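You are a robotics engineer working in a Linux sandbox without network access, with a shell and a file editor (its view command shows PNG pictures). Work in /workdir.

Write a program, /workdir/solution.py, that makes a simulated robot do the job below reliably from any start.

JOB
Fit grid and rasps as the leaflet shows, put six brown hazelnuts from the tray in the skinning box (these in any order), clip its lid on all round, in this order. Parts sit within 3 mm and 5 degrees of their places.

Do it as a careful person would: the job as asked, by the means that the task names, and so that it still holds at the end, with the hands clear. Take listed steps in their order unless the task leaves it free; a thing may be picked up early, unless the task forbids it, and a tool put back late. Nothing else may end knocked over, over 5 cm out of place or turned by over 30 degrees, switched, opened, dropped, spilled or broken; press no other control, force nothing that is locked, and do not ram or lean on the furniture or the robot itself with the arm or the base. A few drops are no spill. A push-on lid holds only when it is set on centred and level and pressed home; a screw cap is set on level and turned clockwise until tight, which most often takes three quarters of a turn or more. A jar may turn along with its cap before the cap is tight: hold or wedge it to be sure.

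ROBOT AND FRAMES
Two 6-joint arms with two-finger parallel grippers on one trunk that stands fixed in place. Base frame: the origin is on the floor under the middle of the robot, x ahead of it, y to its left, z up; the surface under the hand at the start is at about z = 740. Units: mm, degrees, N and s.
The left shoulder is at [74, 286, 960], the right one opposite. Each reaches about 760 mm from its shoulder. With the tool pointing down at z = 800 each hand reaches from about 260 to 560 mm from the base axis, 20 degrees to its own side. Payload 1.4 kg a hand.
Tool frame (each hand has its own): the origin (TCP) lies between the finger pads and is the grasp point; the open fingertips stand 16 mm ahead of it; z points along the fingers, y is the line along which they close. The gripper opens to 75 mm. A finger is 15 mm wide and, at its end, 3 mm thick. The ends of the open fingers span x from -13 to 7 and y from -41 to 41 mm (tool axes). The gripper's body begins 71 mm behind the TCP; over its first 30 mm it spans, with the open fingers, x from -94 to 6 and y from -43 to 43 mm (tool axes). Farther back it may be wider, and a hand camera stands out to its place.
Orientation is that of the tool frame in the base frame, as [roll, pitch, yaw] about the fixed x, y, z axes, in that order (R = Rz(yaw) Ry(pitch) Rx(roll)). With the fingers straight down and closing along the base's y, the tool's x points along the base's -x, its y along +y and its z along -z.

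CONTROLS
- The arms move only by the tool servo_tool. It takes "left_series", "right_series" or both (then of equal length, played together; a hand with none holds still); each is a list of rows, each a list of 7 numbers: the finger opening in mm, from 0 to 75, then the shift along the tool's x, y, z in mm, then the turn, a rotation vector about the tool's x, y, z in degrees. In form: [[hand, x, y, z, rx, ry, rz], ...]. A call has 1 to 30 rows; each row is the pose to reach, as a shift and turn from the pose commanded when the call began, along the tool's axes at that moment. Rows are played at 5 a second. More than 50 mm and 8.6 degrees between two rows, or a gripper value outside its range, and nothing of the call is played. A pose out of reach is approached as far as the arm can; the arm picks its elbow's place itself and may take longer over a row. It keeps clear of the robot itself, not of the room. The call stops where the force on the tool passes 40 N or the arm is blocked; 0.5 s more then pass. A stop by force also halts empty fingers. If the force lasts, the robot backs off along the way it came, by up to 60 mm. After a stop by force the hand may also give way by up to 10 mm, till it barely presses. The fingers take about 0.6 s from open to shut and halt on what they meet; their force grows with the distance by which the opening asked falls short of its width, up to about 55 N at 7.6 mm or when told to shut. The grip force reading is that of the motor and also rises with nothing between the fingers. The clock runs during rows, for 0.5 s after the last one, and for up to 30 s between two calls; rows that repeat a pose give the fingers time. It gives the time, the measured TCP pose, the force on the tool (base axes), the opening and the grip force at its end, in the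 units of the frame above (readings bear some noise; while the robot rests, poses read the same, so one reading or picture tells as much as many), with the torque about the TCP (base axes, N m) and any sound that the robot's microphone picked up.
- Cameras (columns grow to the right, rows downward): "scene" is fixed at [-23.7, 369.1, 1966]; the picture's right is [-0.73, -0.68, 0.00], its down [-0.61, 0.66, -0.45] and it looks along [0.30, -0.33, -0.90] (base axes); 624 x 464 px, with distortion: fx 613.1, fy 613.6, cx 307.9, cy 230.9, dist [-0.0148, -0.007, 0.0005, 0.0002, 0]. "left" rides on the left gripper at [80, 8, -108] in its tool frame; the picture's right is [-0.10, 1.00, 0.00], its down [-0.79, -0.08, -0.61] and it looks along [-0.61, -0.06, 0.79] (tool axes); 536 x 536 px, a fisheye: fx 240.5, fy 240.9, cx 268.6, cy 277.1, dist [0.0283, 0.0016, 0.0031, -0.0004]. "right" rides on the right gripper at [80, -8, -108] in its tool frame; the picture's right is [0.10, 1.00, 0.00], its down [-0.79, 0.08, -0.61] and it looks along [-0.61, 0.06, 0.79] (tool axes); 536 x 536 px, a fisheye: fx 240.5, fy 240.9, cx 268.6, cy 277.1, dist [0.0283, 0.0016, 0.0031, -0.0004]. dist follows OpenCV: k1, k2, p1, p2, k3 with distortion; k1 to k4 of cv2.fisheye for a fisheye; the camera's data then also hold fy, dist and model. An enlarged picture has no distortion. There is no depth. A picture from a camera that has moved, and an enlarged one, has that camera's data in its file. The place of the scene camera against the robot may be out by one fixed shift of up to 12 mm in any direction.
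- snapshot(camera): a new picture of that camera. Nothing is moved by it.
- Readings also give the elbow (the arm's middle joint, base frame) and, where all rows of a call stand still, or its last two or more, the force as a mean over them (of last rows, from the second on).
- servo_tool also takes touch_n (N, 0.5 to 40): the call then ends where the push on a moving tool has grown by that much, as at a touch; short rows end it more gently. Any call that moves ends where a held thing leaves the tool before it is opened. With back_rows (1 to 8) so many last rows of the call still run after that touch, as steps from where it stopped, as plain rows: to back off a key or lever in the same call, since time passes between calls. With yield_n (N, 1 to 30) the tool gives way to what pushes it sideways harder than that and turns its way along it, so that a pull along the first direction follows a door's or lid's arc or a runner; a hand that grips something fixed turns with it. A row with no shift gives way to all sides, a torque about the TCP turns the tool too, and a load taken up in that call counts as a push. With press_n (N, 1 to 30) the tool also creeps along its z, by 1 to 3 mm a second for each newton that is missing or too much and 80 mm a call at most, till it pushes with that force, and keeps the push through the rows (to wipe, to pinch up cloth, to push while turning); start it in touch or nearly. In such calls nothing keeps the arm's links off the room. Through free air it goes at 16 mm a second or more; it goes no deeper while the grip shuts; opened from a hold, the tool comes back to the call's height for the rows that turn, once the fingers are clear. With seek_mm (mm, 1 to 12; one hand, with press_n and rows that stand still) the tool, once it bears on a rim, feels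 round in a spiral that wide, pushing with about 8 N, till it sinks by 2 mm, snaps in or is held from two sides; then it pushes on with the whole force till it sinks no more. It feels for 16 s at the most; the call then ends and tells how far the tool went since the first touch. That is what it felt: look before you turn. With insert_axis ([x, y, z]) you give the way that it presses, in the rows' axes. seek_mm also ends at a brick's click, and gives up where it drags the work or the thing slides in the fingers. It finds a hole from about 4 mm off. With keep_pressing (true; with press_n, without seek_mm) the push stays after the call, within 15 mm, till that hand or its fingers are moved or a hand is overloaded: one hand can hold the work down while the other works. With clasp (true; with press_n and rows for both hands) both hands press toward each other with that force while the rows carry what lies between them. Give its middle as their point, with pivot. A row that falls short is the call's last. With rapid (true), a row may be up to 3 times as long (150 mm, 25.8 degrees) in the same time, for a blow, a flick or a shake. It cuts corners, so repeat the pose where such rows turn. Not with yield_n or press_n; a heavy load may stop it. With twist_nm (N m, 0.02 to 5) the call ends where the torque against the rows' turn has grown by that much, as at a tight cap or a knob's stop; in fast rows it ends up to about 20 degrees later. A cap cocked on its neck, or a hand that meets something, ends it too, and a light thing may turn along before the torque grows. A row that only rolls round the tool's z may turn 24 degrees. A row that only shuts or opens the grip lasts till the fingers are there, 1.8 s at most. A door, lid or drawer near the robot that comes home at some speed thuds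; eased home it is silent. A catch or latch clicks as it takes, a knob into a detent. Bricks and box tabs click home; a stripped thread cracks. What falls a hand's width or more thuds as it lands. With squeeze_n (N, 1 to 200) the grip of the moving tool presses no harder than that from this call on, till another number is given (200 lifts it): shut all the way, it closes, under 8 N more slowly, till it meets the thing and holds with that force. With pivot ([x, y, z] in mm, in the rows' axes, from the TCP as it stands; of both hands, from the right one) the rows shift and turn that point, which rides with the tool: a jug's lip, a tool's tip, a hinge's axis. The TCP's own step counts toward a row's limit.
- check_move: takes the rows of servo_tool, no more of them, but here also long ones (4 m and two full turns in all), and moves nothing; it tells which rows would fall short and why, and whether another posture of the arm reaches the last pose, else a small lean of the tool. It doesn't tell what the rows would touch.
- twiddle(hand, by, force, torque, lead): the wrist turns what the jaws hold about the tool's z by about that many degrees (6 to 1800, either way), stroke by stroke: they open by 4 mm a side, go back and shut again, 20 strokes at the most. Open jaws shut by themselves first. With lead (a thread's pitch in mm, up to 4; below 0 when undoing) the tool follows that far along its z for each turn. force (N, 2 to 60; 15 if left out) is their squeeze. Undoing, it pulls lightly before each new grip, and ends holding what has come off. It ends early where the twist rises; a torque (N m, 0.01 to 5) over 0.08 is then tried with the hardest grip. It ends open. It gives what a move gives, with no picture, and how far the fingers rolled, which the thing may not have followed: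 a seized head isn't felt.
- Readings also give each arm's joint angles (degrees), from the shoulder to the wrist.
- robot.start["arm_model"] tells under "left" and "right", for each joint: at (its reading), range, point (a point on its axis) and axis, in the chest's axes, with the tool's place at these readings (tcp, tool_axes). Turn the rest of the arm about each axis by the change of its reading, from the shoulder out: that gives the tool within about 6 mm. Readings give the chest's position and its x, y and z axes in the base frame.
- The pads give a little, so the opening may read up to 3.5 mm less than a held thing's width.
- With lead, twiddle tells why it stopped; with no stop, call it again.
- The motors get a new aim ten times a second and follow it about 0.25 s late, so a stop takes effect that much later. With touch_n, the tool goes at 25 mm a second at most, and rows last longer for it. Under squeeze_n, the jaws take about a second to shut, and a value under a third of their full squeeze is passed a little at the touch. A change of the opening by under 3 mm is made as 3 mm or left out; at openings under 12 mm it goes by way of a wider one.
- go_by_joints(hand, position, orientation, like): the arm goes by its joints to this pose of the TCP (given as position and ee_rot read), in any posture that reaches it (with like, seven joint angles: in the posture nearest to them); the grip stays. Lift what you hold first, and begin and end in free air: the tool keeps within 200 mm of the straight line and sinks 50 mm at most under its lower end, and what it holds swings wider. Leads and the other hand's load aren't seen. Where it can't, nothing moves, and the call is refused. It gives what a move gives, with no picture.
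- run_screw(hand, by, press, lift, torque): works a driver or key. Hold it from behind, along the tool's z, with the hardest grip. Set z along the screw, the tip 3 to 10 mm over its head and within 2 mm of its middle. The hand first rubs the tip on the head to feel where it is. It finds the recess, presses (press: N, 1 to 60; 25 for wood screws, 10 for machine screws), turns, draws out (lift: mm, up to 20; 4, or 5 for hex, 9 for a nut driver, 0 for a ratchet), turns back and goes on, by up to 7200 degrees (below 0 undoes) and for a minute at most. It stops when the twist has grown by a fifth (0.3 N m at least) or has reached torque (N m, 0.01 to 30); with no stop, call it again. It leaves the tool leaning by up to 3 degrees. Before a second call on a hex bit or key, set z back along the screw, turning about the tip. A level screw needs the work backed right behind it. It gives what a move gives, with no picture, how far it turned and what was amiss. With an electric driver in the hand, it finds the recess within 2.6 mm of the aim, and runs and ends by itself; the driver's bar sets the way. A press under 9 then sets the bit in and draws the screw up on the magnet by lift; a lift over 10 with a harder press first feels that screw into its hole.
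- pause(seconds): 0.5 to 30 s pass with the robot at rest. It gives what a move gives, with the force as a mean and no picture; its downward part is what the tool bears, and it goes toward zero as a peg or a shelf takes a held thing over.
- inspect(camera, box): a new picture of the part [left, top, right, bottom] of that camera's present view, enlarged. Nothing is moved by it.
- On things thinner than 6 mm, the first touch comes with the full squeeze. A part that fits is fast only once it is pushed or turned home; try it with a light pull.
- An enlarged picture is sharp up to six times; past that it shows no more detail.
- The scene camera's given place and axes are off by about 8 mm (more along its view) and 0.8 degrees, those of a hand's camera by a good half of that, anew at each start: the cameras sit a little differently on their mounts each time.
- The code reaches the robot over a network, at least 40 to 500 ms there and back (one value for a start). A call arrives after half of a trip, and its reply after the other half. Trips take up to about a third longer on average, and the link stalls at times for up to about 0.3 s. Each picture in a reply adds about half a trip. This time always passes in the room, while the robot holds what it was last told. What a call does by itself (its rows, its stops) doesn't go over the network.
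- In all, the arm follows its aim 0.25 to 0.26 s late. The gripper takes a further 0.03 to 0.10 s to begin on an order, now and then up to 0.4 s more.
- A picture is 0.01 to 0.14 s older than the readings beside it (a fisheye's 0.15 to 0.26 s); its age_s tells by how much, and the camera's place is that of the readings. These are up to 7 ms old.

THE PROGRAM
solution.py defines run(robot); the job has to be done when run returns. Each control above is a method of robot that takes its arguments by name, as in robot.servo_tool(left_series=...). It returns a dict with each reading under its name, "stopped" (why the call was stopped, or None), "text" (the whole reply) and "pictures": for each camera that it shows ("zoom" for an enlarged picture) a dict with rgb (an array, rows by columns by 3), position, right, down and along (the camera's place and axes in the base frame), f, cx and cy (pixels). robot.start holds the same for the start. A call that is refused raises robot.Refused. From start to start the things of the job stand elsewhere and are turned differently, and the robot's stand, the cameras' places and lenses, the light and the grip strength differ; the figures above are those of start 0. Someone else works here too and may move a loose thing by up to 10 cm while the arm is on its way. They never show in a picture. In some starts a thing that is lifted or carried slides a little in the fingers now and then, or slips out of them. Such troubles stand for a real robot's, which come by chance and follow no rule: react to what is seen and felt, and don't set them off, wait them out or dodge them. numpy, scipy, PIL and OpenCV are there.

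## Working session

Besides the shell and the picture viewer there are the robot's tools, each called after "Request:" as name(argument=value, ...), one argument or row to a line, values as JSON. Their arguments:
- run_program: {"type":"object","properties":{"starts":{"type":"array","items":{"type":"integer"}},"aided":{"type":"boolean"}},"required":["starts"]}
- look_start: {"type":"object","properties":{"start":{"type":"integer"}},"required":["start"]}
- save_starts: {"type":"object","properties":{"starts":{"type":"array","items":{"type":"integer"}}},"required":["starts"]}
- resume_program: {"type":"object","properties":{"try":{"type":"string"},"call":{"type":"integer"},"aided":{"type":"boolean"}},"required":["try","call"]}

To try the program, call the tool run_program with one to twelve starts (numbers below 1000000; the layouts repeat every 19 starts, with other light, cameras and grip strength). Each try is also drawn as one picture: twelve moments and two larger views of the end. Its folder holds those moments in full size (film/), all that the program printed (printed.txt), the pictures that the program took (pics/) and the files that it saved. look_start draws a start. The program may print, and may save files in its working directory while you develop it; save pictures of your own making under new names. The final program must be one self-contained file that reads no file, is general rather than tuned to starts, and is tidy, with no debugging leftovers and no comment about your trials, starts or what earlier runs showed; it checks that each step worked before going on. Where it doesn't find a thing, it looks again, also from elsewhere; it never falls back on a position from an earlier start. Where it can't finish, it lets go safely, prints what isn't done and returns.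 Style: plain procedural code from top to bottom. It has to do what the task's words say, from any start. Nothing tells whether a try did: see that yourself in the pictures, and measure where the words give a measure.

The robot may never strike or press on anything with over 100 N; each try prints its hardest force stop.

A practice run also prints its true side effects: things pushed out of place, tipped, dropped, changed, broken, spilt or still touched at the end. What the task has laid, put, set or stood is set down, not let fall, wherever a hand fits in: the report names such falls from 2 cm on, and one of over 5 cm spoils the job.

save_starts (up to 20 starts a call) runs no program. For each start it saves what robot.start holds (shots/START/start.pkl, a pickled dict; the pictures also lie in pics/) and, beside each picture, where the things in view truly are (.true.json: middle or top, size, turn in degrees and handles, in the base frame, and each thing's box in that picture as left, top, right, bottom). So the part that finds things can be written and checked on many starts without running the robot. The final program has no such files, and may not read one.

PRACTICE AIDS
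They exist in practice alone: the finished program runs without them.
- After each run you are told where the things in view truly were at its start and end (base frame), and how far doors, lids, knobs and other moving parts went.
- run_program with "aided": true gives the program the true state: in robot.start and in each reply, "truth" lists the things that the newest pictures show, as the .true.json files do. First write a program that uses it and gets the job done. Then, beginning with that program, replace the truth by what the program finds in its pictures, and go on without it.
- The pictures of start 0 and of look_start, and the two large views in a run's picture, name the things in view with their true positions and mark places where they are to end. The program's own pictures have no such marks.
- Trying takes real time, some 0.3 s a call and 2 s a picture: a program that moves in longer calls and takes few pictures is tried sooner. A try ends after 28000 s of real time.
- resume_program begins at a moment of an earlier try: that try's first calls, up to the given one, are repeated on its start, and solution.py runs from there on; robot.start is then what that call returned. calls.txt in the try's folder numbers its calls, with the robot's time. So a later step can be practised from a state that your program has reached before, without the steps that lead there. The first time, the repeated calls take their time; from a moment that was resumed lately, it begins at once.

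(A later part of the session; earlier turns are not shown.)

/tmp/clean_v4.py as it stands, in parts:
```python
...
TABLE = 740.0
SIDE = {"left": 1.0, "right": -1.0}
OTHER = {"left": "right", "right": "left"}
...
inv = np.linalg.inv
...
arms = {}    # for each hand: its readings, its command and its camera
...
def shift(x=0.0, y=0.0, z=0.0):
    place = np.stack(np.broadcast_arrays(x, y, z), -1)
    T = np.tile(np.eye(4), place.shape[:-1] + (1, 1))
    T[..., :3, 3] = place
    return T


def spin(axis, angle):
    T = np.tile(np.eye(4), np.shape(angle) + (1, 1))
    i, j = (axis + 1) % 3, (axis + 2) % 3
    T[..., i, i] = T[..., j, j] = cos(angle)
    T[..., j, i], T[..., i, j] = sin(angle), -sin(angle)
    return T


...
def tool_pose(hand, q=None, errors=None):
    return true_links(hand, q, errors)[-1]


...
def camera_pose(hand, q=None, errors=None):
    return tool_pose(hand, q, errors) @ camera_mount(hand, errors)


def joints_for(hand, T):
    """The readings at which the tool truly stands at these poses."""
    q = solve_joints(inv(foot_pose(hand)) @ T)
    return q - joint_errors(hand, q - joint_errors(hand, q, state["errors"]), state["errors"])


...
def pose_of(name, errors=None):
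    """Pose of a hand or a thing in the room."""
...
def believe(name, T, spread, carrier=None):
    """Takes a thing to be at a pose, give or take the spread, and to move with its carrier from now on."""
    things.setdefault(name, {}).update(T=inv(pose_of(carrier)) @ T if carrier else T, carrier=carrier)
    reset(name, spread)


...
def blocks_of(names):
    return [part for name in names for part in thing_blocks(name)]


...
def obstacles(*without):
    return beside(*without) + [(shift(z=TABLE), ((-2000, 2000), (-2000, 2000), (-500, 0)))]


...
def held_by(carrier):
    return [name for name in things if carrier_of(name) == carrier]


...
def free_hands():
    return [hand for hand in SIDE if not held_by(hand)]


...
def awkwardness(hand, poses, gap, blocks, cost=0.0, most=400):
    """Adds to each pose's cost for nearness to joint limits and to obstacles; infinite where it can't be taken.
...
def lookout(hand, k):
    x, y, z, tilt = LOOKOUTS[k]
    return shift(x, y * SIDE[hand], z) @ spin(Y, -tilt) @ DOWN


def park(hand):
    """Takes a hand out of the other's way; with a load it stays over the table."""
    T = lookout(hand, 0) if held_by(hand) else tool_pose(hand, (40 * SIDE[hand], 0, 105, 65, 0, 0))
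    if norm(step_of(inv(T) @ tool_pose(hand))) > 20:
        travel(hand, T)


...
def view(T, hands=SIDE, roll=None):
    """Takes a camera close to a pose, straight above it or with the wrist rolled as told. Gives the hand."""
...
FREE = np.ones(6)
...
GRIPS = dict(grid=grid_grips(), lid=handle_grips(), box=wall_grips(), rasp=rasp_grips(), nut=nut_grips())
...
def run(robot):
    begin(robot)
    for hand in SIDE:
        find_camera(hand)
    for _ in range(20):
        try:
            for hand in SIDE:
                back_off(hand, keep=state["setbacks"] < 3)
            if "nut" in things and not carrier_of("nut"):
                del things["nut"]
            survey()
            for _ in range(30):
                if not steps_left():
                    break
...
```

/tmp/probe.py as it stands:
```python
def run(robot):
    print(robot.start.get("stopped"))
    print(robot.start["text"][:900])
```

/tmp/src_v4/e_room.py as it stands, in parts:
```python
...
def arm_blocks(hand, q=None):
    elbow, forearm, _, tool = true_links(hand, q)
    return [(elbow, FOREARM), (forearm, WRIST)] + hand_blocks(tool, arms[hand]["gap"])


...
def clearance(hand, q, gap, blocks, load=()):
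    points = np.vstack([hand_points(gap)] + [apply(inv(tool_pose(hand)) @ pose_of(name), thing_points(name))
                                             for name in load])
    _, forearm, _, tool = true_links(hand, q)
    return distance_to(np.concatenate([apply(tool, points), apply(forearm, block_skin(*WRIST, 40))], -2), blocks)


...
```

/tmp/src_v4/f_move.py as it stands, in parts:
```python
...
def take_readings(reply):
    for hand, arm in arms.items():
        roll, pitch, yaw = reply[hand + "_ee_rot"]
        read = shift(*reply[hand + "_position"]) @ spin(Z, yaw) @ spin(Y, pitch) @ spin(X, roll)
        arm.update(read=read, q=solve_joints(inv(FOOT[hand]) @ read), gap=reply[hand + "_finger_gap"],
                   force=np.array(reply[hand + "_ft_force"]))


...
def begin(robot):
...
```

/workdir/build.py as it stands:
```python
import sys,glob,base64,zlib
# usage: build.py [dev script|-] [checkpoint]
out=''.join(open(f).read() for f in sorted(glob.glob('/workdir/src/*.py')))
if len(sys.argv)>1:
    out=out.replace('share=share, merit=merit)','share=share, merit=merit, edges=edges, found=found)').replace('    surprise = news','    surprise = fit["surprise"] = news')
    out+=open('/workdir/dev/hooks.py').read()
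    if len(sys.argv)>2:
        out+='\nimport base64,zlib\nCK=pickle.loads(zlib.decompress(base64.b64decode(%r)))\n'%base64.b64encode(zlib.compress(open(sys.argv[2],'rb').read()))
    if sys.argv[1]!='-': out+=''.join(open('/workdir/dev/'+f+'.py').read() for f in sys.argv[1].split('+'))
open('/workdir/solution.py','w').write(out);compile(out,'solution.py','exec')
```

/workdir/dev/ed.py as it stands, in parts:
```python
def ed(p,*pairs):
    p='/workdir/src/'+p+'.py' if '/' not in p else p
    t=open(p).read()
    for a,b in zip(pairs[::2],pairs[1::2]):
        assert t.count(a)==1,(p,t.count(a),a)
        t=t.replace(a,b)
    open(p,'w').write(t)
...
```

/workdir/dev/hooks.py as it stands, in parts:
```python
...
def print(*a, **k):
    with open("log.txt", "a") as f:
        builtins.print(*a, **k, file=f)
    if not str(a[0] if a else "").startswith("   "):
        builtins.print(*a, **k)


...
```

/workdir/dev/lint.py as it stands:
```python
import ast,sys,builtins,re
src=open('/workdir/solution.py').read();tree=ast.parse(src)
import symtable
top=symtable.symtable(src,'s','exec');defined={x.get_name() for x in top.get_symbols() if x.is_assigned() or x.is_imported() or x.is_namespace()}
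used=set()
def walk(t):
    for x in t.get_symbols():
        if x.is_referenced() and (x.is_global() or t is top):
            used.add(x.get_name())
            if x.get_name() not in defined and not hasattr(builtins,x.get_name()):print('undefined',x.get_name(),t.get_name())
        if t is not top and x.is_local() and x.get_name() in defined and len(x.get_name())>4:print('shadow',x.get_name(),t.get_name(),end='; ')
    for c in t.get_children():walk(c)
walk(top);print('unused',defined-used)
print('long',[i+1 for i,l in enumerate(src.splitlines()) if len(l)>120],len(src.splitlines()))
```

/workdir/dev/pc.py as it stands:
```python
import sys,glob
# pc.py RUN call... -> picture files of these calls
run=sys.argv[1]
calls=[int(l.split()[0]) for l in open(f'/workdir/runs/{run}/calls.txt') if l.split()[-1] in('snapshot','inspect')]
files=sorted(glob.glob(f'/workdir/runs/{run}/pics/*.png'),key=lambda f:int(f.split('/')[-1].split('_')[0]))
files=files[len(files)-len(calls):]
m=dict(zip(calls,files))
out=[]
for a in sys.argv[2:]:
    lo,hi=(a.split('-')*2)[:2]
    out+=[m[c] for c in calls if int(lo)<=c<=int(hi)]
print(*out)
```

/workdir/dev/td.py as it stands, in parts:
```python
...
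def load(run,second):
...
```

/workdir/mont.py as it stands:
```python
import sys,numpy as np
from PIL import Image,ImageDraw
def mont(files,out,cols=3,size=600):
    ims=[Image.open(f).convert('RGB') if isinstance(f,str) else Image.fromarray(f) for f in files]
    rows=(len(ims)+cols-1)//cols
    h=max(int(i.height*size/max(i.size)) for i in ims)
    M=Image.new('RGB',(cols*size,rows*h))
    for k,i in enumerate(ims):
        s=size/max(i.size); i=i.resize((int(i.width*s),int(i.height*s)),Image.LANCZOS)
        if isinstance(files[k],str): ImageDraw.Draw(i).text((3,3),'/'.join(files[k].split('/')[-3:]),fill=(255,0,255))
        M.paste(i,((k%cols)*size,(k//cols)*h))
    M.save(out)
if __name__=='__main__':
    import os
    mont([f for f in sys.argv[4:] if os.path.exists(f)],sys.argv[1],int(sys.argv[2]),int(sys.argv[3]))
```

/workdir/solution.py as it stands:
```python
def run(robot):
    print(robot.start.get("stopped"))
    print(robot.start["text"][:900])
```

View /workdir/v/a.png

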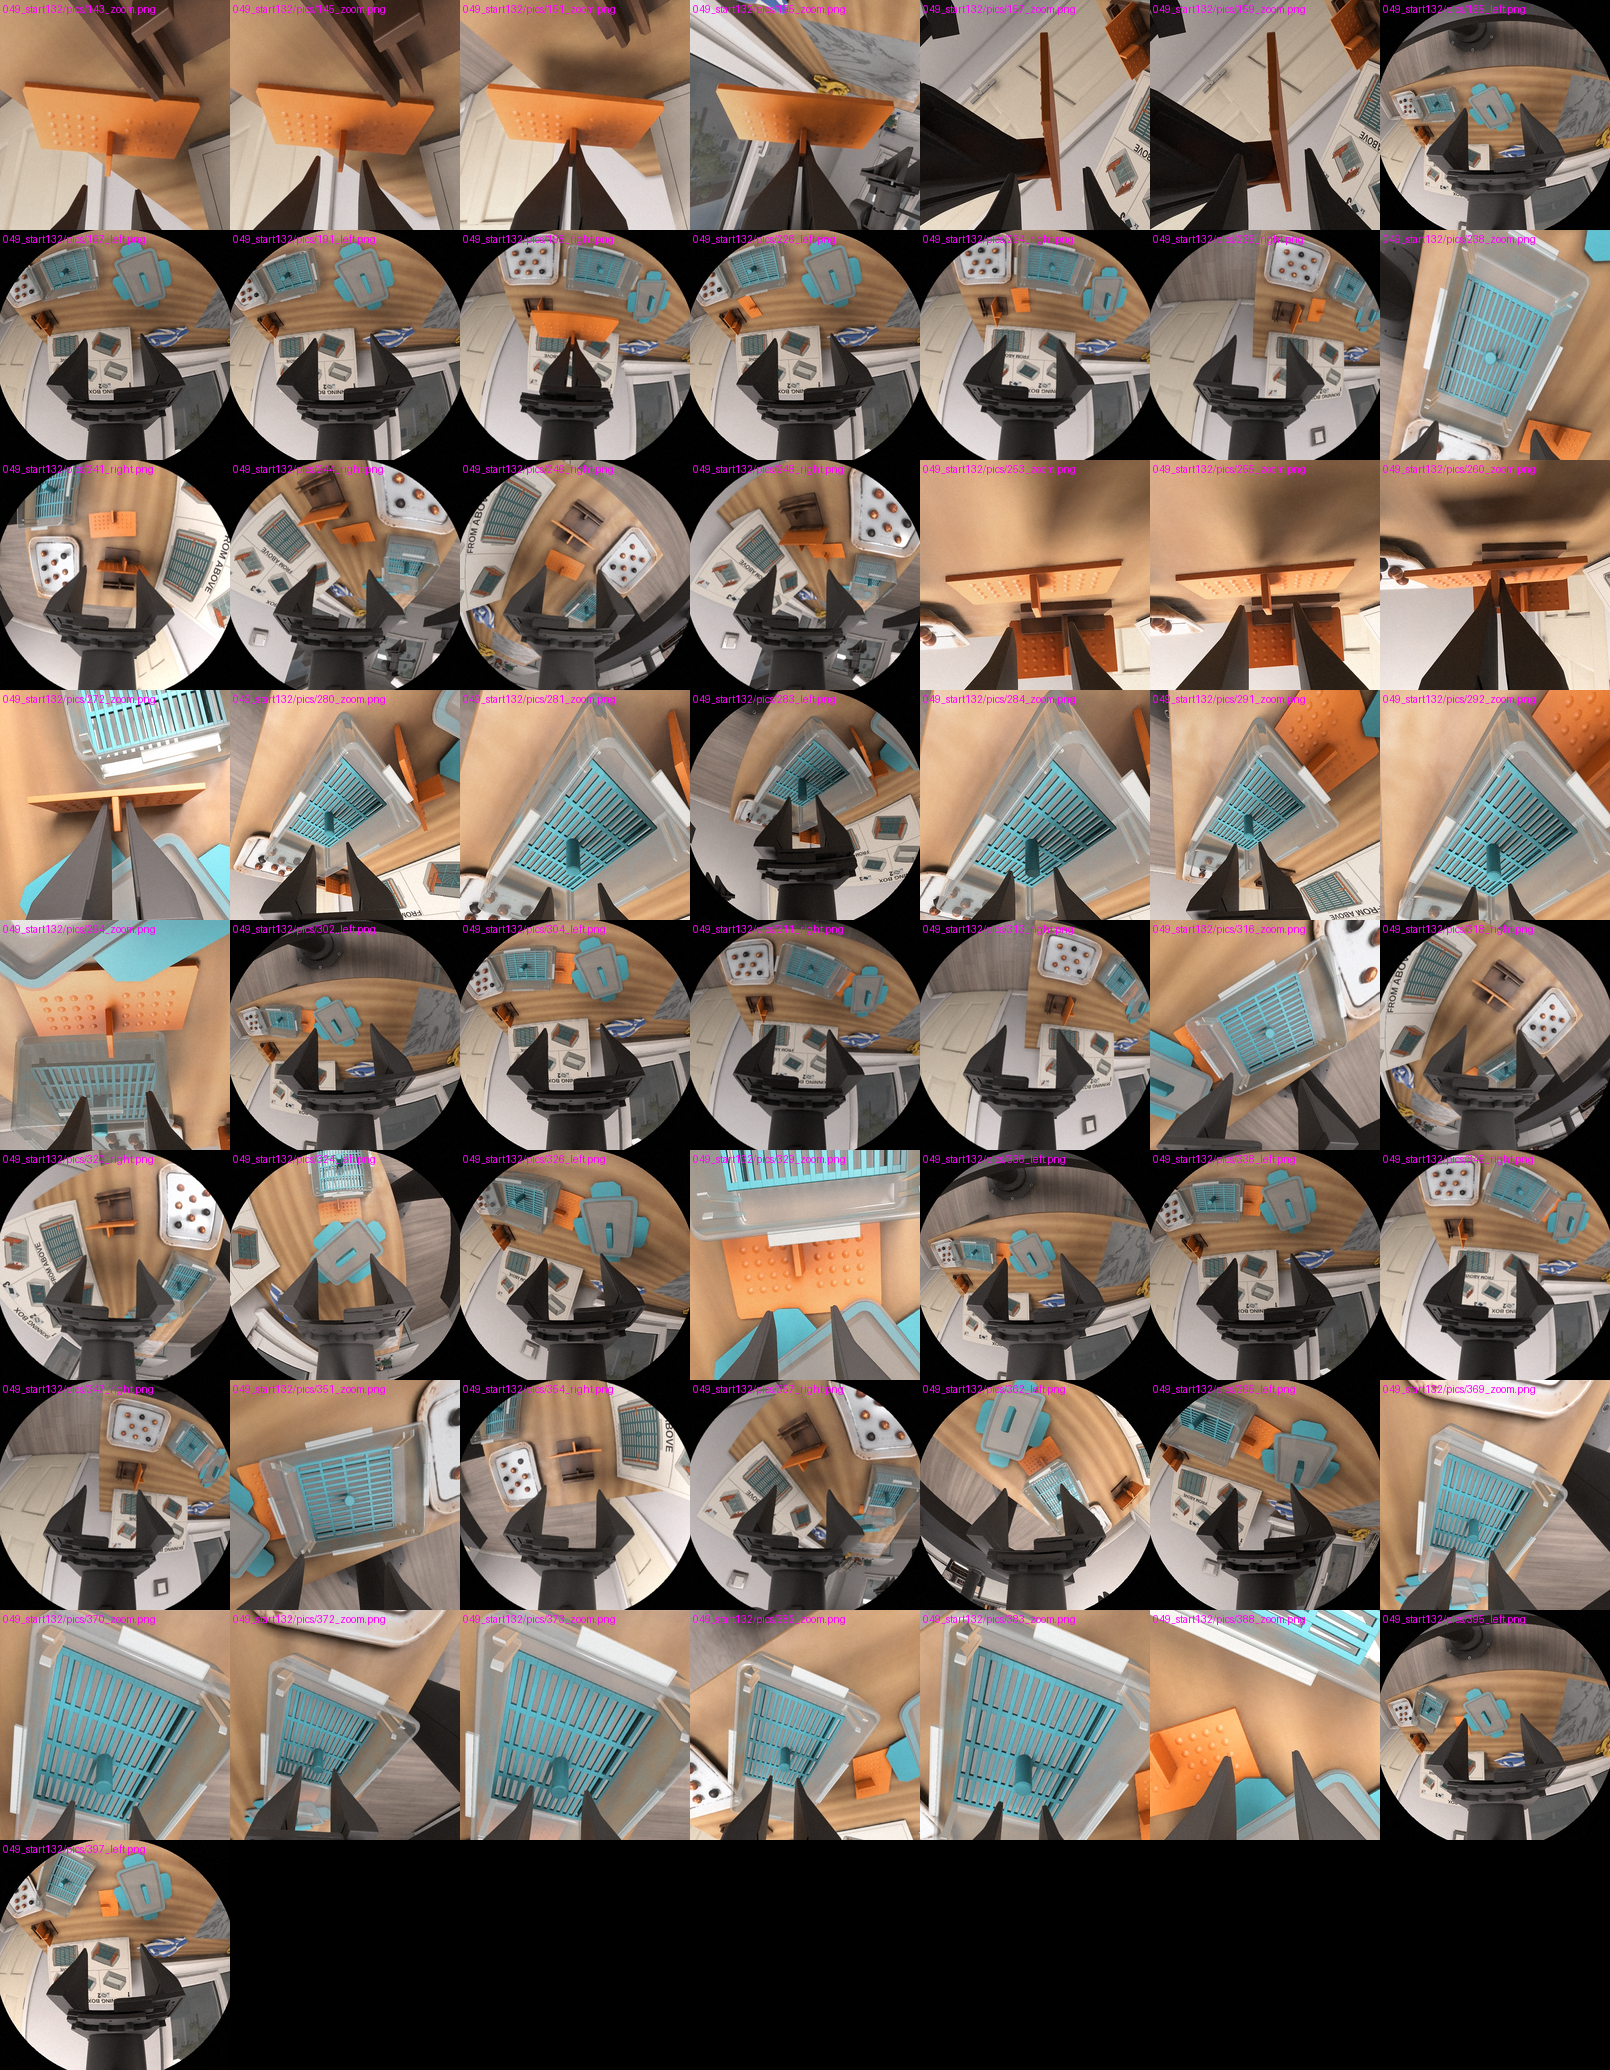

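```bash
cd /workdir; cmp solution.py /tmp/clean_v4.py && echo same; cp /tmp/probe.py solution.py
```

```text
same
```

Request:
resume_program(
  try="049_start132",
  call=151,
)

```text
start 132: the program ran to its end; ended at 354 s after 0 calls; force stops 0; side effects: skin rasp1 is still touched; picture: runs/051_start132/film.png
truly, at the start (base frame, mm): skinning box middle [554.0, -36.0, 775.0], turned -90.0 degrees; grid middle [407.0, -19.0, 764.0], turned -111.0 degrees; rasp plate middle [571.0, -193.0, 776.0], turned -90.0 degrees; rasp plate middle [630.0, -314.0, 752.0], turned -27.0 degrees; brown hazelnut middle [370.0, -191.0, 749.0], turned 122.0 degrees; skinning box inside top [554.0, -36.0, 755.0], turned -90.0 degrees; brown hazelnut middle [398.0, -255.0, 749.0], turned 125.0 degrees; brown hazelnut middle [368.0, -273.0, 749.0], turned 14.0 degrees; brown hazelnut middle [430.0, -239.0, 749.0], turned -102.0 degrees; brown hazelnut middle [424.0, -276.0, 749.0], turned 149.0 degrees; brown hazelnut middle [400.0, -215.0, 749.0], turned -65.0 degrees; skinning box lid middle [466.0, 176.0, 757.0], turned -157.0 degrees; skinning box right clip middle [371.0, 136.0, 746.0], turned to 0.0 degrees (shut 0.0, open 90.0); burnt hazelnut middle [364.0, -232.0, 749.0], turned 177.0 degrees; tray middle [396.0, -236.0, 748.0], turned -91.0 degrees; burnt hazelnut middle [429.0, -197.0, 749.0], turned -118.0 degrees
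truly, at the end (base frame, mm): skinning box middle [403.0, -39.0, 775.0], turned -90.0 degrees; grid middle [402.0, -40.0, 768.0], turned -90.0 degrees; rasp plate middle [571.0, -193.0, 776.0], turned -90.0 degrees; rasp plate middle [314.0, -194.0, 983.0], turned -179.0 degrees; brown hazelnut middle [370.0, -191.0, 749.0], turned 122.0 degrees; skinning box inside top [403.0, -39.0, 755.0], turned -90.0 degrees; brown hazelnut middle [398.0, -255.0, 749.0], turned 125.0 degrees; brown hazelnut middle [368.0, -273.0, 749.0], turned 14.0 degrees; brown hazelnut middle [430.0, -239.0, 749.0], turned -102.0 degrees; brown hazelnut middle [424.0, -276.0, 749.0], turned 149.0 degrees; brown hazelnut middle [400.0, -215.0, 749.0], turned -65.0 degrees; skinning box lid middle [466.0, 176.0, 757.0], turned -157.0 degrees; burnt hazelnut middle [429.0, -197.0, 749.0], turned -118.0 degrees; skinning box right clip middle [371.0, 136.0, 746.0], turned to 0.0 degrees (shut 0.0, open 90.0); burnt hazelnut middle [364.0, -232.0, 749.0], turned 177.0 degrees; tray middle [396.0, -236.0, 748.0], turned -91.0 degrees
truly, parts that move: skinning box right clip turns from 0 (shut) to 90 (open) degrees: 0 at the start, 0 to 0 on the way, 0 at the end; skinning box back clip turns from 0 (shut) to 90 (open) degrees: 0 at the start, 0 to 0 on the way, 0 at the end; skinning box front clip turns from 0 (shut) to 90 (open) degrees: 0 at the start, 0 to 0 on the way, 0 at the end; skinning box left clip turns from 0 (shut) to 90 (open) degrees: 0 at the start, 0 to 0 on the way, 0 at the end
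None
t: 353.6
left_position: [360.1, -33.9, 894.1]
left_ee_rot: [-178.7, -9.8, 21.3]
left_ft_force: [-3.5, 7.4, -0.4]
left_wrist_torque: [0.01, 0.12, 0.03]
left_finger_gap: 74.9
left_grip_force: 0.0
left_joint angles: [57.1, 38.2, 0.0, 75.3, 65.8, 99.9, -101.5]
left_elbow: [158.8, 146.0, 1167.0]
left hand out of reach, approached as far as the arm can: row 14 (row 14: the arm would meet the other arm; short by 12.0 mm and 2.0 degrees)
right_position: [329.9, -188.9, 986.4]
right_ee_rot: [176.0, -0.5, 179.9]
right_ft_force: [2.1, 1.1, 1.2]
right_wrist_torque: [0.0, 0.02, 0.02]
right_finger_gap: 3.0
right_grip_force: 50.0
right_joint angles: [17.5, 12.5, 0.0, 89.3, 77.4, 86.0, 17.6]
right_elbow: [133.9, -277.1, 1218.0]
left joints allow a turn about the tool's z of: [10.0, 0.0]
chest position: [0.2, 0.1, 959.9]
chest axes: [[1.0, 0.0, 0.0], [0.0, 1.0, 0.0], [0.0, 0.0, 1.0]]
```

```bash
cd /workdir; cp /tmp/clean_v4.py solution.py; sed -n 900,1006p solution.py; sed -n 1697,1748p solution.py
```

```text
def solids_of(names, camera, margin=0.0):
    return [faces_of(apply(inv(camera) @ T, block(*sides))) - (0, 0, 0, margin) for T, sides in blocks_of(names)]


def silhouette(picture, names, margin=0.0):
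    mask = np.zeros(picture["rgb"].shape[:2], np.uint8)
    for T, sides in blocks_of(names):
        points = block_skin(*np.sort(sides) + (-margin, margin), 25)
        pixels = project(picture, apply(inv(picture["pose"]) @ T, points))
        cv2.fillConvexPoly(mask, cv2.convexHull(np.clip(pixels, -9999, 9999).round().astype(np.int32)), 1)
    return cv2.dilate(mask, np.ones((3, 3)))


def model_of(name):
    return things[name].get("model", MODELS[kind_of(name)])


def screens_for(picture, name):
    """The solids, in the camera's frame, that may hide a thing: the two grippers and the other parts."""
    others = [other for other in things if other != name and kind_of(other) in ("grid", "rasp", "rack", "lid")]
    box = solids_of(things.keys() & {"box"}, picture["pose"], 2.0) if name in RASPS else []
    return picture["grippers"] + solids_of(others, picture["pose"]) + box


def fit_model(picture, model, T, cover, screens):
    """A fit and its rank. The grid's bars also fit when they are out of step, so its outline has a say as well."""
    fit = refine(picture, model, T, cover, screens, (2.5, 2, 1.2, 1.2) if "rough" in model else (4, 3, 2, 1.2, 1.2))
    outline = 1.0
    if "rough" in model and fit["merit"]:
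        outline = max(0.5, refine(picture, model["rough"], fit["T"], 1e-4 * np.eye(6), screens, (1.2,))["share"])
    return dict(fit, rank=outline * fit["share"], merit=outline * fit["merit"])


def measure(picture, name, least=0.62):
    """Fits a thing to a picture near where it is expected, and corrects the estimate. Gives the fit's merit."""
    def predict(errors):
        return inv(camera_pose(picture["hand"], picture["q"], errors)) @ pose_of(name, errors)

    model, screens = model_of(name), screens_for(picture, name)
    cover = uncertainty(predict) + np.diag([0.7, 0.7, 0.7, 0.3, 0.3, 0.3]) ** 2
    poses = [predict(state["errors"])]
    eye = inv(poses[0])[:3, 3]
    if norm(eye) > min(picture["f"], 5 * abs(eye[2] - 10)):  # from afar or edge-on, the grid's bars merge
        model = model.get("rough", model)
    if np.trace(cover) > 8:
        poses.append(search(picture, model, poses[0], np.linalg.cholesky(cover), screens)[0])
    fit = max((fit_model(picture, model, T, cover, screens) for T in poses), key=lambda fit: fit["rank"])
    return fit["merit"] if fit["share"] > least and fit["merit"] > 20 * model["clear"] and absorb(predict, fit) else 0


def picture_of(hand, name):
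    return take_picture(hand, apply(pose_of(name), model_of(name)["corners"]))


def track(picture, name):
    """Measures a thing that may have been nudged along the table. Gives the fit's merit."""
    mover = "box" if things[name]["carrier"] == "box" else name
    for spread in (0.4, 4.0):
        before = state["cover"].copy()
        loosen(mover, spread * np.array([1, 1, 0, 0, 0, 0.6]), shift(*pose_of(mover)[:3, 3]))
        merit = measure(picture, name)
        if merit:
            return merit
        state["cover"] = before
    return 0


def sees_box(picture):
    """Measures the box or, where its clear walls are too faint, the grid in it. Tells whether either is there."""
    return track(picture, "box") > 0 or is_fitted("grid") and track(picture, "grid") > 80


def look_at_box(hand):
    """A picture of the box, which has to show it in its place unless surveys have just found it there."""
    picture = picture_of(hand, "box")
    require(sees_box(picture) or is_hidden(picture, "box") or state["setbacks"] > 1, "the box isn't where it was")
    return situate(picture)


def spots_on(name, a, b, height):
    return apply(pose_of(name), block(np.arange(-a, a + 1, 1.5), np.arange(-b, b + 1, 1.5), (height,)))


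def track_nut(picture):
    spots = spots_on("nut", 10, 10, 0)
    found = find_nuts([picture], spots, "brown") or find_nuts([picture], spots, "reddish")
    if found:
        believe("nut", shift(*found[0]), FREE)
    return bool(found)


def is_hidden(picture, name):
    T = inv(picture["pose"]) @ pose_of(name)
    return len(visible_edges(picture, model_of(name), T, screens_for(picture, name), True)["pixel"]) < 14


def look_at(hand, name):
    """Measures a thing in a new picture, which has to show it in its place unless it is hidden or sits in the box."""
    boxed = name in in_box() and "lid" not in in_box()
    if boxed:
        look_at_box(hand)
    if name != "box":
        picture = picture_of(hand, name)
        found = track_nut(picture) if name == "nut" else track(picture, name) or is_hidden(picture, name)
        require(found or boxed and is_seated(name), f"the {name} isn't where it was")


def slide_box(rate):
    """Slides the box, held by its topmost part, to the place that rates best."""
    def later(hand, family):
        seat = inv(pose_of("box")) @ pose_of(handle)
        halfway = shift(*moves[k, :2] / 2) @ pose_of("box") @ spin(Z, moves[k, 2] / 2)
        blocks = obstacles(*in_box()) + (thing_blocks("box", places[k]) if handle == "grid" else [])
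        return grip_cost(hand, family, places[k] @ seat, blocks, reach_cost(hand, halfway @ seat @ family["poses"]) / 8)

    handle = next((name for name in ("lid", "grid") if is_fitted(name)), "box")
    places, moves = box_places()
    for k in np.argsort(rate(places) + norm(moves / (150, 150, 90), axis=1) + 4 * moves.any(1))[:200]:
        if not moves[k].any():
            return
        if best_grip(handle, later):
            hand = take(handle, later)
            state.setdefault("home", pose_of("box"))
            x, y, yaw = np.linspace(0, moves[k], 2 + int(norm(moves[k] / (8, 8, 4))))[1:].T
            miss = follow(hand, shift(x, y, -1) @ carrying(hand, "box", pose_of("box") @ spin(Z, yaw)))
            believe("box", upright(shift(*miss) @ places[k]), (5, 5, 0.1, 0.1, 0.1, 3))
            let_go(hand)
            look_at(hand, handle)
            return


def bring_box_for(name):
    """Slides the box to where a hand can bring a part straight to its seat, or else to where both hands get there."""
    def seating(places, hand, family, cost):
        best = np.full(len(places), 30.0)
        for k, seat in itertools.product(np.argsort(cost), free_seats(name)):
            hope = cost[k] < best
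            if hope.any():
                poses = places[hope] @ seat @ family["poses"][k]
                best[hope] = np.minimum(best[hope], cost[k] + reach_cost(hand, poses))
        return best

    def rate(places):
        best = np.min([seating(places, hand, family, pick_cost(hand, family, name, suits_box(name, family)))
                       for hand in SIDE for family in families], 0)
        passed = sum(seating(places, hand, families[0], suits_box(name, families[0])) for hand in SIDE)
        best = np.where(best < 30, best, 14 + passed / 2)
        far = sum(np.maximum(norm((places - FOOT[hand])[:, :2, 3], axis=1) - 470, 0) ** 2 for hand in SIDE)
        best += 30 * (distance_to(apply(places, block_skin((-85, 85), (-55, 55), (30, 70), 25)), way_in) < 10)
        return best + (name != "grid") * (far / 50 ** 2 + (wrap(yaw_of(places) - 90, 180) / 50) ** 2)

    families = GRIPS[kind_of(name)]
    choice = best_grip(name, lambda hand, family: 0.0)
    way_in = hand_blocks(pose_of(name) @ choice[2], 30) if choice else [(pose_of(name), [(-130, 130)] * 3)]
    slide_box(rate)


# ------------------------------------------------------------------ the grid and the rasps
```

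```bash
cd /workdir; python3 mont.py v/a.png 7 230 $(python3 dev/pc.py 049_start150 140 151-189 196) $(python3 dev/pc.py 049_start128 141-188 195) >/dev/null; sed -n 157,188p runs/049_start150/calls.txt | awk '{printf "%s %s %s;", $1,$2,substr($4,1,2)}'; echo; sed -n 144,187p runs/049_start128/calls.txt | awk '{printf "%s %s %s;", $1,$2,substr($4,1,2)}'; grep -n 'setbacks"\]' solution.py
```

```text
157 390.2 sn;158 401.1 se;159 401.5 in;160 404.1 se;161 404.5 in;162 406.7 se;163 408.5 se;164 410.2 se;165 412.6 se;166 413.0 in;167 414.1 in;168 420.8 se;169 424.4 se;170 427.0 se;171 428.7 se;172 430.7 se;173 432.4 se;174 434.0 se;175 435.9 se;176 438.5 se;177 441.8 se;178 442.3 in;179 444.4 se;180 445.9 se;181 447.5 se;182 449.2 se;183 452.1 se;184 455.4 se;185 458.5 se;186 462.1 se;187 462.6 sn;188 465.2 se;
144 299.6 sn;145 302.6 se;146 305.9 se;147 307.4 se;148 309.0 se;149 311.3 se;150 316.1 se;151 320.3 se;152 323.7 se;153 326.8 se;154 327.0 in;155 332.6 se;156 332.8 in;157 334.8 se;158 335.1 in;159 336.9 se;160 338.5 se;161 340.7 se;162 340.9 in;163 341.6 in;164 351.7 se;165 353.7 se;166 355.3 se;167 356.8 se;168 358.4 se;169 360.3 se;170 361.7 se;171 363.2 se;172 363.5 in;173 366.9 se;174 371.6 se;175 373.0 se;176 374.5 se;177 376.7 se;178 379.8 se;179 380.1 in;180 381.8 se;181 383.4 se;182 385.8 se;183 387.1 se;184 388.5 se;185 391.5 se;186 391.7 sn;187 394.2 se;714:    cost = cost + np.random.default_rng(state["setbacks"]).uniform(0, max(0, state["setbacks"] - 1), len(cost))
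975:    require(sees_box(picture) or is_hidden(picture, "box") or state["setbacks"] > 1, "the box isn't where it was")
1277:    if not found or state["setbacks"] > 1:
1489:    if state["setbacks"] == 3:
1633:    for attitude in attitudes[::-1 if state["setbacks"] == 3 else 1]:
1877:        require(track(picture, "tray") or state["setbacks"] > 1, "the tray isn't where it was")
2109:                back_off(hand, keep=state["setbacks"] < 3)
2119:                state["setbacks"] = 0
2121:            state["setbacks"] += 1
2123:        if state["setbacks"] in (0, 7):
```

View /workdir/v/a.png

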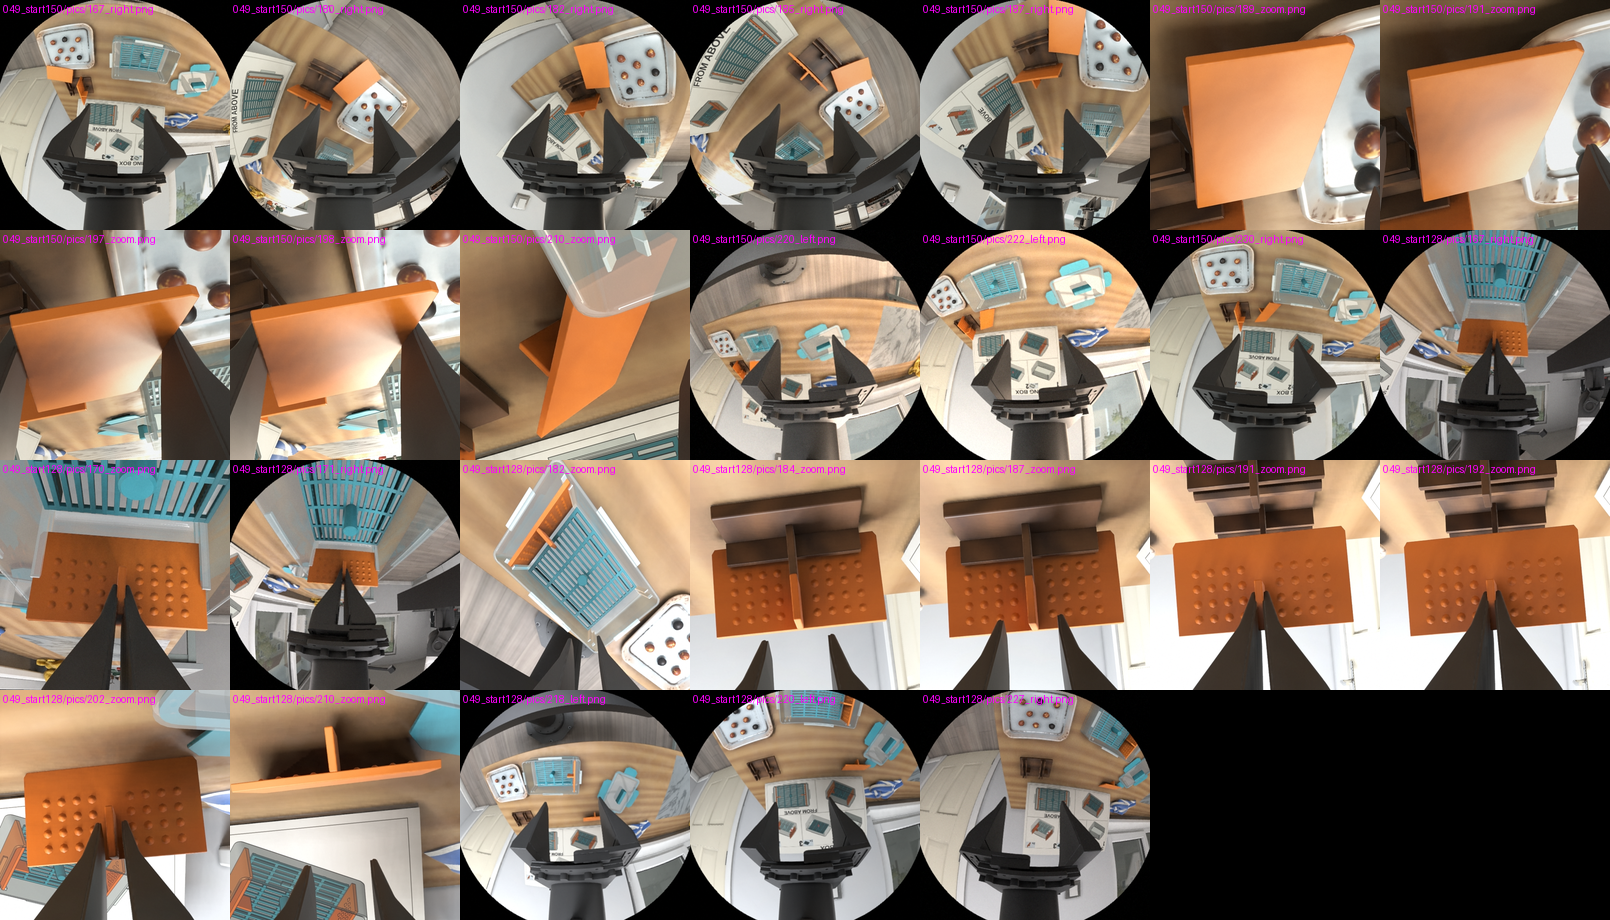

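```bash
cd /workdir; sed -n 640,735p solution.py; sed -n 1022,1048p solution.py; sed -n 1335,1372p solution.py; cat dev/ed.py
```

```text
def arm_blocks(hand, q=None):
    elbow, forearm, _, tool = true_links(hand, q)
    return [(elbow, FOREARM), (forearm, WRIST)] + hand_blocks(tool, arms[hand]["gap"])


def thing_blocks(name, T=None):
    return [(pose_of(name) if T is None else T, sides) for sides in BULK[kind_of(name)]]


def blocks_of(names):
    return [part for name in names for part in thing_blocks(name)]


def beside(*without):
    """Blocks, each with its frame, of all that stands on or at the table: the trunk, the leaflet and the things."""
    blocks = [(np.eye(4), sides) for sides in TRUNK]
    if "leaflet" in state:
        blocks += [(state["leaflet"] @ spin(Y, 32), ((0, 200), (-600, 600), (-100, 340)))]
    if "nut" in things:
        blocks += [part for place in state["nuts"] for part in thing_blocks("nut", shift(*place))]
    elif "tray" in things:
        blocks += [(pose_of("tray"), ((-85, 85), (-70, 70), (0, 18)))]
    return blocks + blocks_of(things.keys() - without)


def obstacles(*without):
    return beside(*without) + [(shift(z=TABLE), ((-2000, 2000), (-2000, 2000), (-500, 0)))]


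def distance_to(points, blocks):
    """For each set of points, the least distance (up to 40 mm) to any of the blocks."""
    least = np.full(points.shape[:-2], 40.0)
    for T, sides in blocks:
        low, high = np.sort(sides).T
        beyond = abs(apply(inv(T @ shift(*(low + high) / 2)), points)) - (high - low) / 2
        least = np.minimum(least, np.maximum(np.maximum(beyond[..., 0], beyond[..., 1]), beyond[..., 2]).min(-1))
    return least


def thing_points(name):
    return np.vstack([block_skin(*sides, 12) for sides in BULK[kind_of(name)]])


def carrier_of(name):
    return things[name]["carrier"] if name in things else None


def held_by(carrier):
    return [name for name in things if carrier_of(name) == carrier]


def in_box():
    return ["box"] + held_by("box")


def free_hands():
    return [hand for hand in SIDE if not held_by(hand)]


def clearance(hand, q, gap, blocks, load=()):
    points = np.vstack([hand_points(gap)] + [apply(inv(tool_pose(hand)) @ pose_of(name), thing_points(name))
                                             for name in load])
    _, forearm, _, tool = true_links(hand, q)
    return distance_to(np.concatenate([apply(tool, points), apply(forearm, block_skin(*WRIST, 40))], -2), blocks)


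def awkwardness(hand, poses, gap, blocks, cost=0.0, most=400):
    """Adds to each pose's cost for nearness to joint limits and to obstacles; infinite where it can't be taken.
    After repeated setbacks chance is added, so that the same way isn't tried again."""
    q = joints_for(hand, poses)
    room = joint_room(q)
    cost = cost + np.where(room > 0, 20 / (abs(room) + 4), np.inf) + (q[:, 4] / 50) ** 2
    cost = cost + np.random.default_rng(state["setbacks"]).uniform(0, max(0, state["setbacks"] - 1), len(cost))
    best = np.argsort(cost)[:min(most, np.isfinite(cost).sum())]
    total = np.full(len(poses), np.inf)
    if len(best):
        free = in_batches(lambda part: clearance(hand, part, gap, blocks), q[best], 100)
        total[best] = cost[best] + np.where(free > 1.5, 12 / np.maximum(free, 1.5), np.inf)
    return total


# ------------------------------------------------------------------ moving

def require(condition, complaint):
    if not condition:
        raise RuntimeError(complaint)


def take_readings(reply):
    for hand, arm in arms.items():
        roll, pitch, yaw = reply[hand + "_ee_rot"]
        read = shift(*reply[hand + "_position"]) @ spin(Z, yaw) @ spin(Y, pitch) @ spin(X, roll)
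        arm.update(read=read, q=solve_joints(inv(FOOT[hand]) @ read), gap=reply[hand + "_finger_gap"],
                   force=np.array(reply[hand + "_ft_force"]))
def view(T, hands=SIDE, roll=None):
    """Takes a camera close to a pose, straight above it or with the wrist rolled as told. Gives the hand."""
    yaw, tilt, lean, back = combinations(range(0, 360, 15), range(-20, 50, 10), (-20, 0, 20), (90, 120, 160, 220, 300))
    place = T[:2, 3]
    poses = shift(*place, TABLE + 35) @ pinch(yaw, tilt, 16) @ spin(X, lean) @ shift(-30, 0, -back)
    choices = []
    for hand in hands:
        cost = abs(back - 110) / 30 + np.where(poses[:, 2, 3] > TABLE + 110, 0, np.inf)
        if roll is None:
            cost += norm((poses @ camera_mount(hand))[:, :2, 3] - place, axis=1) / 15
        else:
            cost += ((joints_for(hand, poses)[:, 5] - roll) / 30) ** 2
        cost = awkwardness(hand, poses, arms[hand]["opening"], obstacles(), cost)
        choices.append((cost.min(), hand, cost.argmin()))
    cost, hand, k = min(choices)
    require(np.isfinite(cost), "no camera can get near enough")
    park(OTHER[hand])
    travel(hand, poses[k])
    return hand


# ------------------------------------------------------------------ finding the things

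FLAT = np.array([1, 1, 0.02, 0.02, 0.02, 0.8])
FREE = np.ones(6)
VOXEL = 4.0
SPACE = np.stack(np.meshgrid(np.arange(100, 900, VOXEL), np.arange(-600, 760, VOXEL),
def check_box():
    """Looks into the box, from more sides if need be, and forgets the parts that aren't where they were put."""
    pictures, missing = [], set(held_by("box"))
    for name in held_by("box"):
        seats = [pose_of("box") @ seat for seat in SEATS[kind_of(name)] if is_seated(name, seat)]
        believe(name, seats[0] if seats else pose_of(name), (2 if seats else 5) * FREE, "box")
    for roll in (None, 60, -60):
        pictures.append(look_at_box(view(pose_of("box"), free_hands(), roll)))
        missing -= {name for name in held_by("box") if measure(pictures[-1], name)}
        if not missing and all(is_seated(name) for name in held_by("box")):
            break
    for name in missing:
        del things[name]
    return pictures[0]


def survey():
    """Looks over the whole table and finds the box and, unless a load hides the view, the loose parts."""
    pictures = survey_pictures()
    if "box" not in things:
        align_cameras(pictures)
    elif "lid" not in things or "lid" in in_box() and not state["snapped"]:  # after a fall it may cover the box
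        find_flat_part("lid", pictures)
    find_box(pictures)
    find_tray(pictures)
    find_surroundings(pictures)
    if held_by("box") and "lid" not in in_box():
        pictures.append(sightlines(check_box()))
    if len(free_hands()) == 2 or not things.keys() >= PARTS:
        for name in ("grid", "lid"):
            if not carrier_of(name):
                find_flat_part(name, pictures)
        find_rasps([sightlines(picture) for picture in pictures])
    if "table" not in state:
        points = np.vstack([apply(pose_of(name), thing_points(name)) for name in things])
        state["table"] = ConvexHull(points[:, :2]).equations


def ed(p,*pairs):
    p='/workdir/src/'+p+'.py' if '/' not in p else p
    t=open(p).read()
    for a,b in zip(pairs[::2],pairs[1::2]):
        assert t.count(a)==1,(p,t.count(a),a)
        t=t.replace(a,b)
    open(p,'w').write(t)
def fn(p,name,new):
    import re
    p='/workdir/src/'+p+'.py';t=open(p).read()
    m=re.search(rf'^def {name}\(.*?(?=\n\n\n|\n*\Z)',t,re.S|re.M);assert m,name
    t=t[:m.start()]+new.strip('\n')+t[m.end():] if new else t[:m.start()-3]+t[m.end():]
    open(p,'w').write(t)
```

```bash
cd /workdir; sed -n 612,640p solution.py; ls shots | head -3; cat > /tmp/t1.py <<'E'
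import pickle,sys,numpy as np
sys.path.insert(0,'/workdir')
import solution as S
from solution import *
class R: pass
r=R(); r.start=pickle.load(open('/workdir/shots/0/start.pkl','rb'))
begin(r)
rep=dict(r.start)
rep.update(left_position=[360.1,-33.9,894.1],left_ee_rot=[-178.7,-9.8,21.3],right_position=[329.9,-188.9,986.4],right_ee_rot=[176,-.5,179.9],right_finger_gap=3.0)
take_readings(rep)
print(arms['left']['q'],arms['right']['q'])
B=arm_blocks('right')
print([float(clearance('left',arms['left']['q'],75,[b])) for b in B])
B=arm_blocks('left')
print([float(clearance('right',arms['right']['q'],3,[b])) for b in B])
E
python3 /tmp/t1.py
```

```text
    return name.split()[-1]


def spaced(first, last, spacing):
    return np.linspace(first, last, 2 + int(np.max(norm(np.subtract(last, first), axis=-1)) / spacing))


def skin(first, last, spacing):
    """Points on the four sides between two four-cornered cross-sections."""
    return np.vstack([spaced(section[k - 1], section[k], spacing)[1:]
                      for section in spaced(first, last, spacing) for k in range(4)])


def block_skin(xs, ys, zs, spacing):
    return skin(*(block((x,), ys, zs)[[0, 1, 3, 2]] for x in xs), spacing)


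def hand_points(gap):
    parts = [block_skin(*sides, 20) for sides in GRIPPER]
    for finger in finger_sections(gap):
        parts += [skin(finger[0], finger[2], 5), skin(finger[2], finger[3], 9)]
    return np.vstack(parts)


def hand_blocks(tool, gap):
    slices = [np.linspace(finger[0], finger[3], 5)[k:k + 2].reshape(-1, 3)
              for finger in finger_sections(gap) for k in range(4)]
    return [(tool, sides) for sides in GRIPPER + [np.c_[part.min(0), part.max(0)] for part in slices]]

0
1
10
[ -57.14603475   38.18791465   75.4029385    65.719702      9.8611792
 -101.50198899] [ 17.49973353  12.59642447  89.28939416  77.37935308   3.96364513
 -17.64262173]
[29.058524076431922, 10.45888902354227, 5.070036452305828, 13.689784374419176, 3.922550519423339, 27.12915752619267, 8.751002162944019, 5.234965673014663, 5.5700364523057715, 27.75100216294402, 20.03000260217759, 20.80500260217759, 21.555002602177602]
[40.0, -17.8188446484219, 40.0, 40.0, 40.0, 40.0, 40.0, 40.0, 40.0, 40.0, 40.0, 40.0, 40.0]
```

```bash
cd /workdir; grep -ln "^def view\|^def run" src/*; python3 - <<'E'
import sys,glob
sys.path.insert(0,'/workdir/dev')
from ed import ed
f=[p for p in glob.glob('/workdir/src/*.py') if '\ndef view(' in open(p).read()][0]
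ed(f,'''    choices = []
    for hand in hands:
        cost = abs(back - 110) / 30''','''    choices, loaded_arm = [], []
    for hand in set(SIDE) - set(free_hands()):
        park(hand)
        loaded_arm += [(frame, np.sort(sides) + (-35, 35)) for frame, sides in arm_blocks(hand)]
    for hand in hands:
        cost = abs(back - 110) / 30''',
'''cost = awkwardness(hand, poses, arms[hand]["opening"], obstacles(), cost)''','''cost = awkwardness(hand, poses, arms[hand]["opening"], obstacles() + loaded_arm, cost)''')
f=[p for p in glob.glob('/workdir/src/*.py') if 'in (0, 7)' in open(p).read()][0]
ed(f,'in (0, 7)','in (0, 9)','for _ in range(20):\n        try:','for _ in range(24):\n        try:')
E
python3 build.py; python3 dev/lint.py; diff solution.py /tmp/clean_v4.py; grep -n "view(" solution.py
cat > /tmp/t2.py <<'E'
import pickle,sys,numpy as np
sys.path.insert(0,'/workdir')
import solution as S
from solution import *
class R: pass
r=R(); r.start=pickle.load(open('/workdir/shots/0/start.pkl','rb'))
log=[]
def play(hand,path,openings=None,**o):
    o=OTHER[hand]
    a=min(float(clearance(hand,q,75,arm_blocks(o)+blocks_of(held_by(o)))) for q in path)
    b=min(float(clearance(o,arms[o]['q'],3,arm_blocks(hand,q),held_by(o))) for q in path)
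    log.append((hand,round(a),round(b)))
    arms[hand].update(aim=path[-1],q=path[-1]); return True
S.play=play
for loaded in SIDE:
  for x,y in [(403,-39),(350,-100),(380,-150),(450,-120),(500,0),(330,0),(400,100),(560,-80)]:
    out=[]
    for roll in (None,60,-60):
        begin(r); log.clear()
        for h in SIDE:
            q=joints_for(h,lookout(h,0)) if h==loaded else np.array((40*SIDE[h],0,105,65,0,0.))
            arms[h].update(q=q,aim=q)
        arms[loaded].update(gap=3,opening=0)
        believe('box',shift(x,-y*SIDE[loaded],TABLE)@spin(Z,90),FREE)
        believe('first rasp',tool_pose(loaded)@inv(GRIPS['rasp'][0]['poses'][5]),FREE,loaded)
        try:
            h=view(pose_of('box'),free_hands(),roll)
            out.append((log[-1][1:],(camera_pose(h)[:3,3]-pose_of('box')[:3,3]).round().astype(int).tolist()))
        except RuntimeError as e: out.append(str(e))
    print(loaded,x,y,out)
E
python3 /tmp/t2.py
```

```text
src/g_look.py
src/j_run.py
unused {'run'}
long [] 2135
1027,1030c1027
<     choices, loaded_arm = [], []
<     for hand in set(SIDE) - set(free_hands()):
<         park(hand)
<         loaded_arm += [(frame, np.sort(sides) + (-35, 35)) for frame, sides in arm_blocks(hand)]
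---
>     choices = []
1037c1034
<         cost = awkwardness(hand, poses, arms[hand]["opening"], obstacles() + loaded_arm, cost)
---
>         cost = awkwardness(hand, poses, arms[hand]["opening"], obstacles(), cost)
2109c2106
<     for _ in range(24):
---
>     for _ in range(20):
2126c2123
<         if state["setbacks"] in (0, 9):
---
>         if state["setbacks"] in (0, 7):
390:def in_view(picture, points, screens=()):
405:        shown = in_view(picture, places)[1]
1022:def view(T, hands=SIDE, roll=None):
1095:    shown = in_view(picture, coarse.reshape(-1, 3) + VOXEL, loads)[1].reshape(coarse.shape[:3])
1329:            hand = view(pose_of(name), free_hands(), roll)
1345:        pictures.append(look_at_box(view(pose_of("box"), free_hands(), roll)))
1382:        seen = [measure(picture_of(view(pose_of(name), [hand], roll), name), name) > 0
1879:        picture = picture_of(view(pose_of("tray"), SIDE, roll), "tray")
1898:        found = best_grip("nut", lambda hand, family: 0.0) and track_nut(picture_of(view(pose_of("nut")), "nut"))
1907:    return len(nuts_inside(*[look_at_box(view(pose_of("box"), SIDE, roll)) for roll in (None, -60, 0, 60)]))
2002:    picture = picture_of(view(pose_of("lid") @ HINGES[k][0], [hand]), "lid")
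2018:        pixels, shown = in_view(picture, points)
left 403 -39 [((40, 40), [-12, 4, 268]), ((40, 40), [-29, -164, 198]), ((40, 40), [-117, -31, 234])]
left 350 -100 [((40, 40), [8, -31, 266]), ((40, 40), [28, -189, 169]), ((40, 40), [-53, -68, 251])]
left 380 -150 [((40, 40), [-21, -87, 250]), ((40, 35), [28, -189, 169]), ((40, 40), [-21, -87, 250])]
left 450 -120 [((40, 40), [0, -32, 266]), ((40, 40), [-22, -189, 169]), ((40, 40), [-86, -49, 246])]
left 500 0 [((40, 40), [-12, 12, 238]), ((40, 40), [-36, -135, 221]), ((40, 40), [-146, -15, 216])]
left 330 0 [((40, 40), [-12, 4, 268]), ((40, 40), [-17, -110, 240]), ((40, 40), [-86, -49, 246])]
left 400 100 [((40, 40), [-10, 7, 268]), ((40, 40), [-55, -66, 251]), ((40, 40), [-96, -25, 246])]
left 560 -80 [((40, 40), [-80, -32, 251]), ((40, 40), [-29, -164, 198]), ((40, 40), [-146, -15, 216])]
right 403 -39 [((40, 40), [-11, -3, 268]), ((40, 40), [-116, 32, 235]), ((40, 40), [-29, 163, 199])]
right 350 -100 [((40, 40), [9, 32, 266]), ((40, 40), [-52, 69, 251]), ((40, 40), [28, 188, 170])]
right 380 -150 [((40, 40), [-20, 88, 250]), ((40, 40), [-20, 88, 250]), ((40, 35), [28, 188, 170])]
right 450 -120 [((40, 40), [0, 34, 266]), ((40, 40), [-85, 50, 246]), ((40, 40), [-22, 189, 170])]
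right 500 0 [((40, 40), [-12, -11, 238]), ((40, 40), [-145, 16, 217]), ((40, 40), [-37, 134, 222])]
right 330 0 [((40, 40), [-11, -3, 268]), ((40, 40), [-85, 50, 246]), ((40, 40), [-18, 109, 240])]
right 400 100 [((40, 40), [-10, -6, 268]), ((40, 40), [-95, 27, 246]), ((40, 40), [-55, 65, 252])]
right 560 -80 [((40, 40), [-80, 33, 251]), ((40, 40), [-145, 16, 217]), ((40, 40), [-29, 163, 199])]
```

```bash
cd /workdir; python3 build.py; python3 dev/lint.py; cp solution.py /tmp/clean_v5.py; rm -rf /tmp/src_v5; cp -r src /tmp/src_v5; grep -c loaded_arm solution.py
```

```text
unused {'run'}
long [] 2135
3
```

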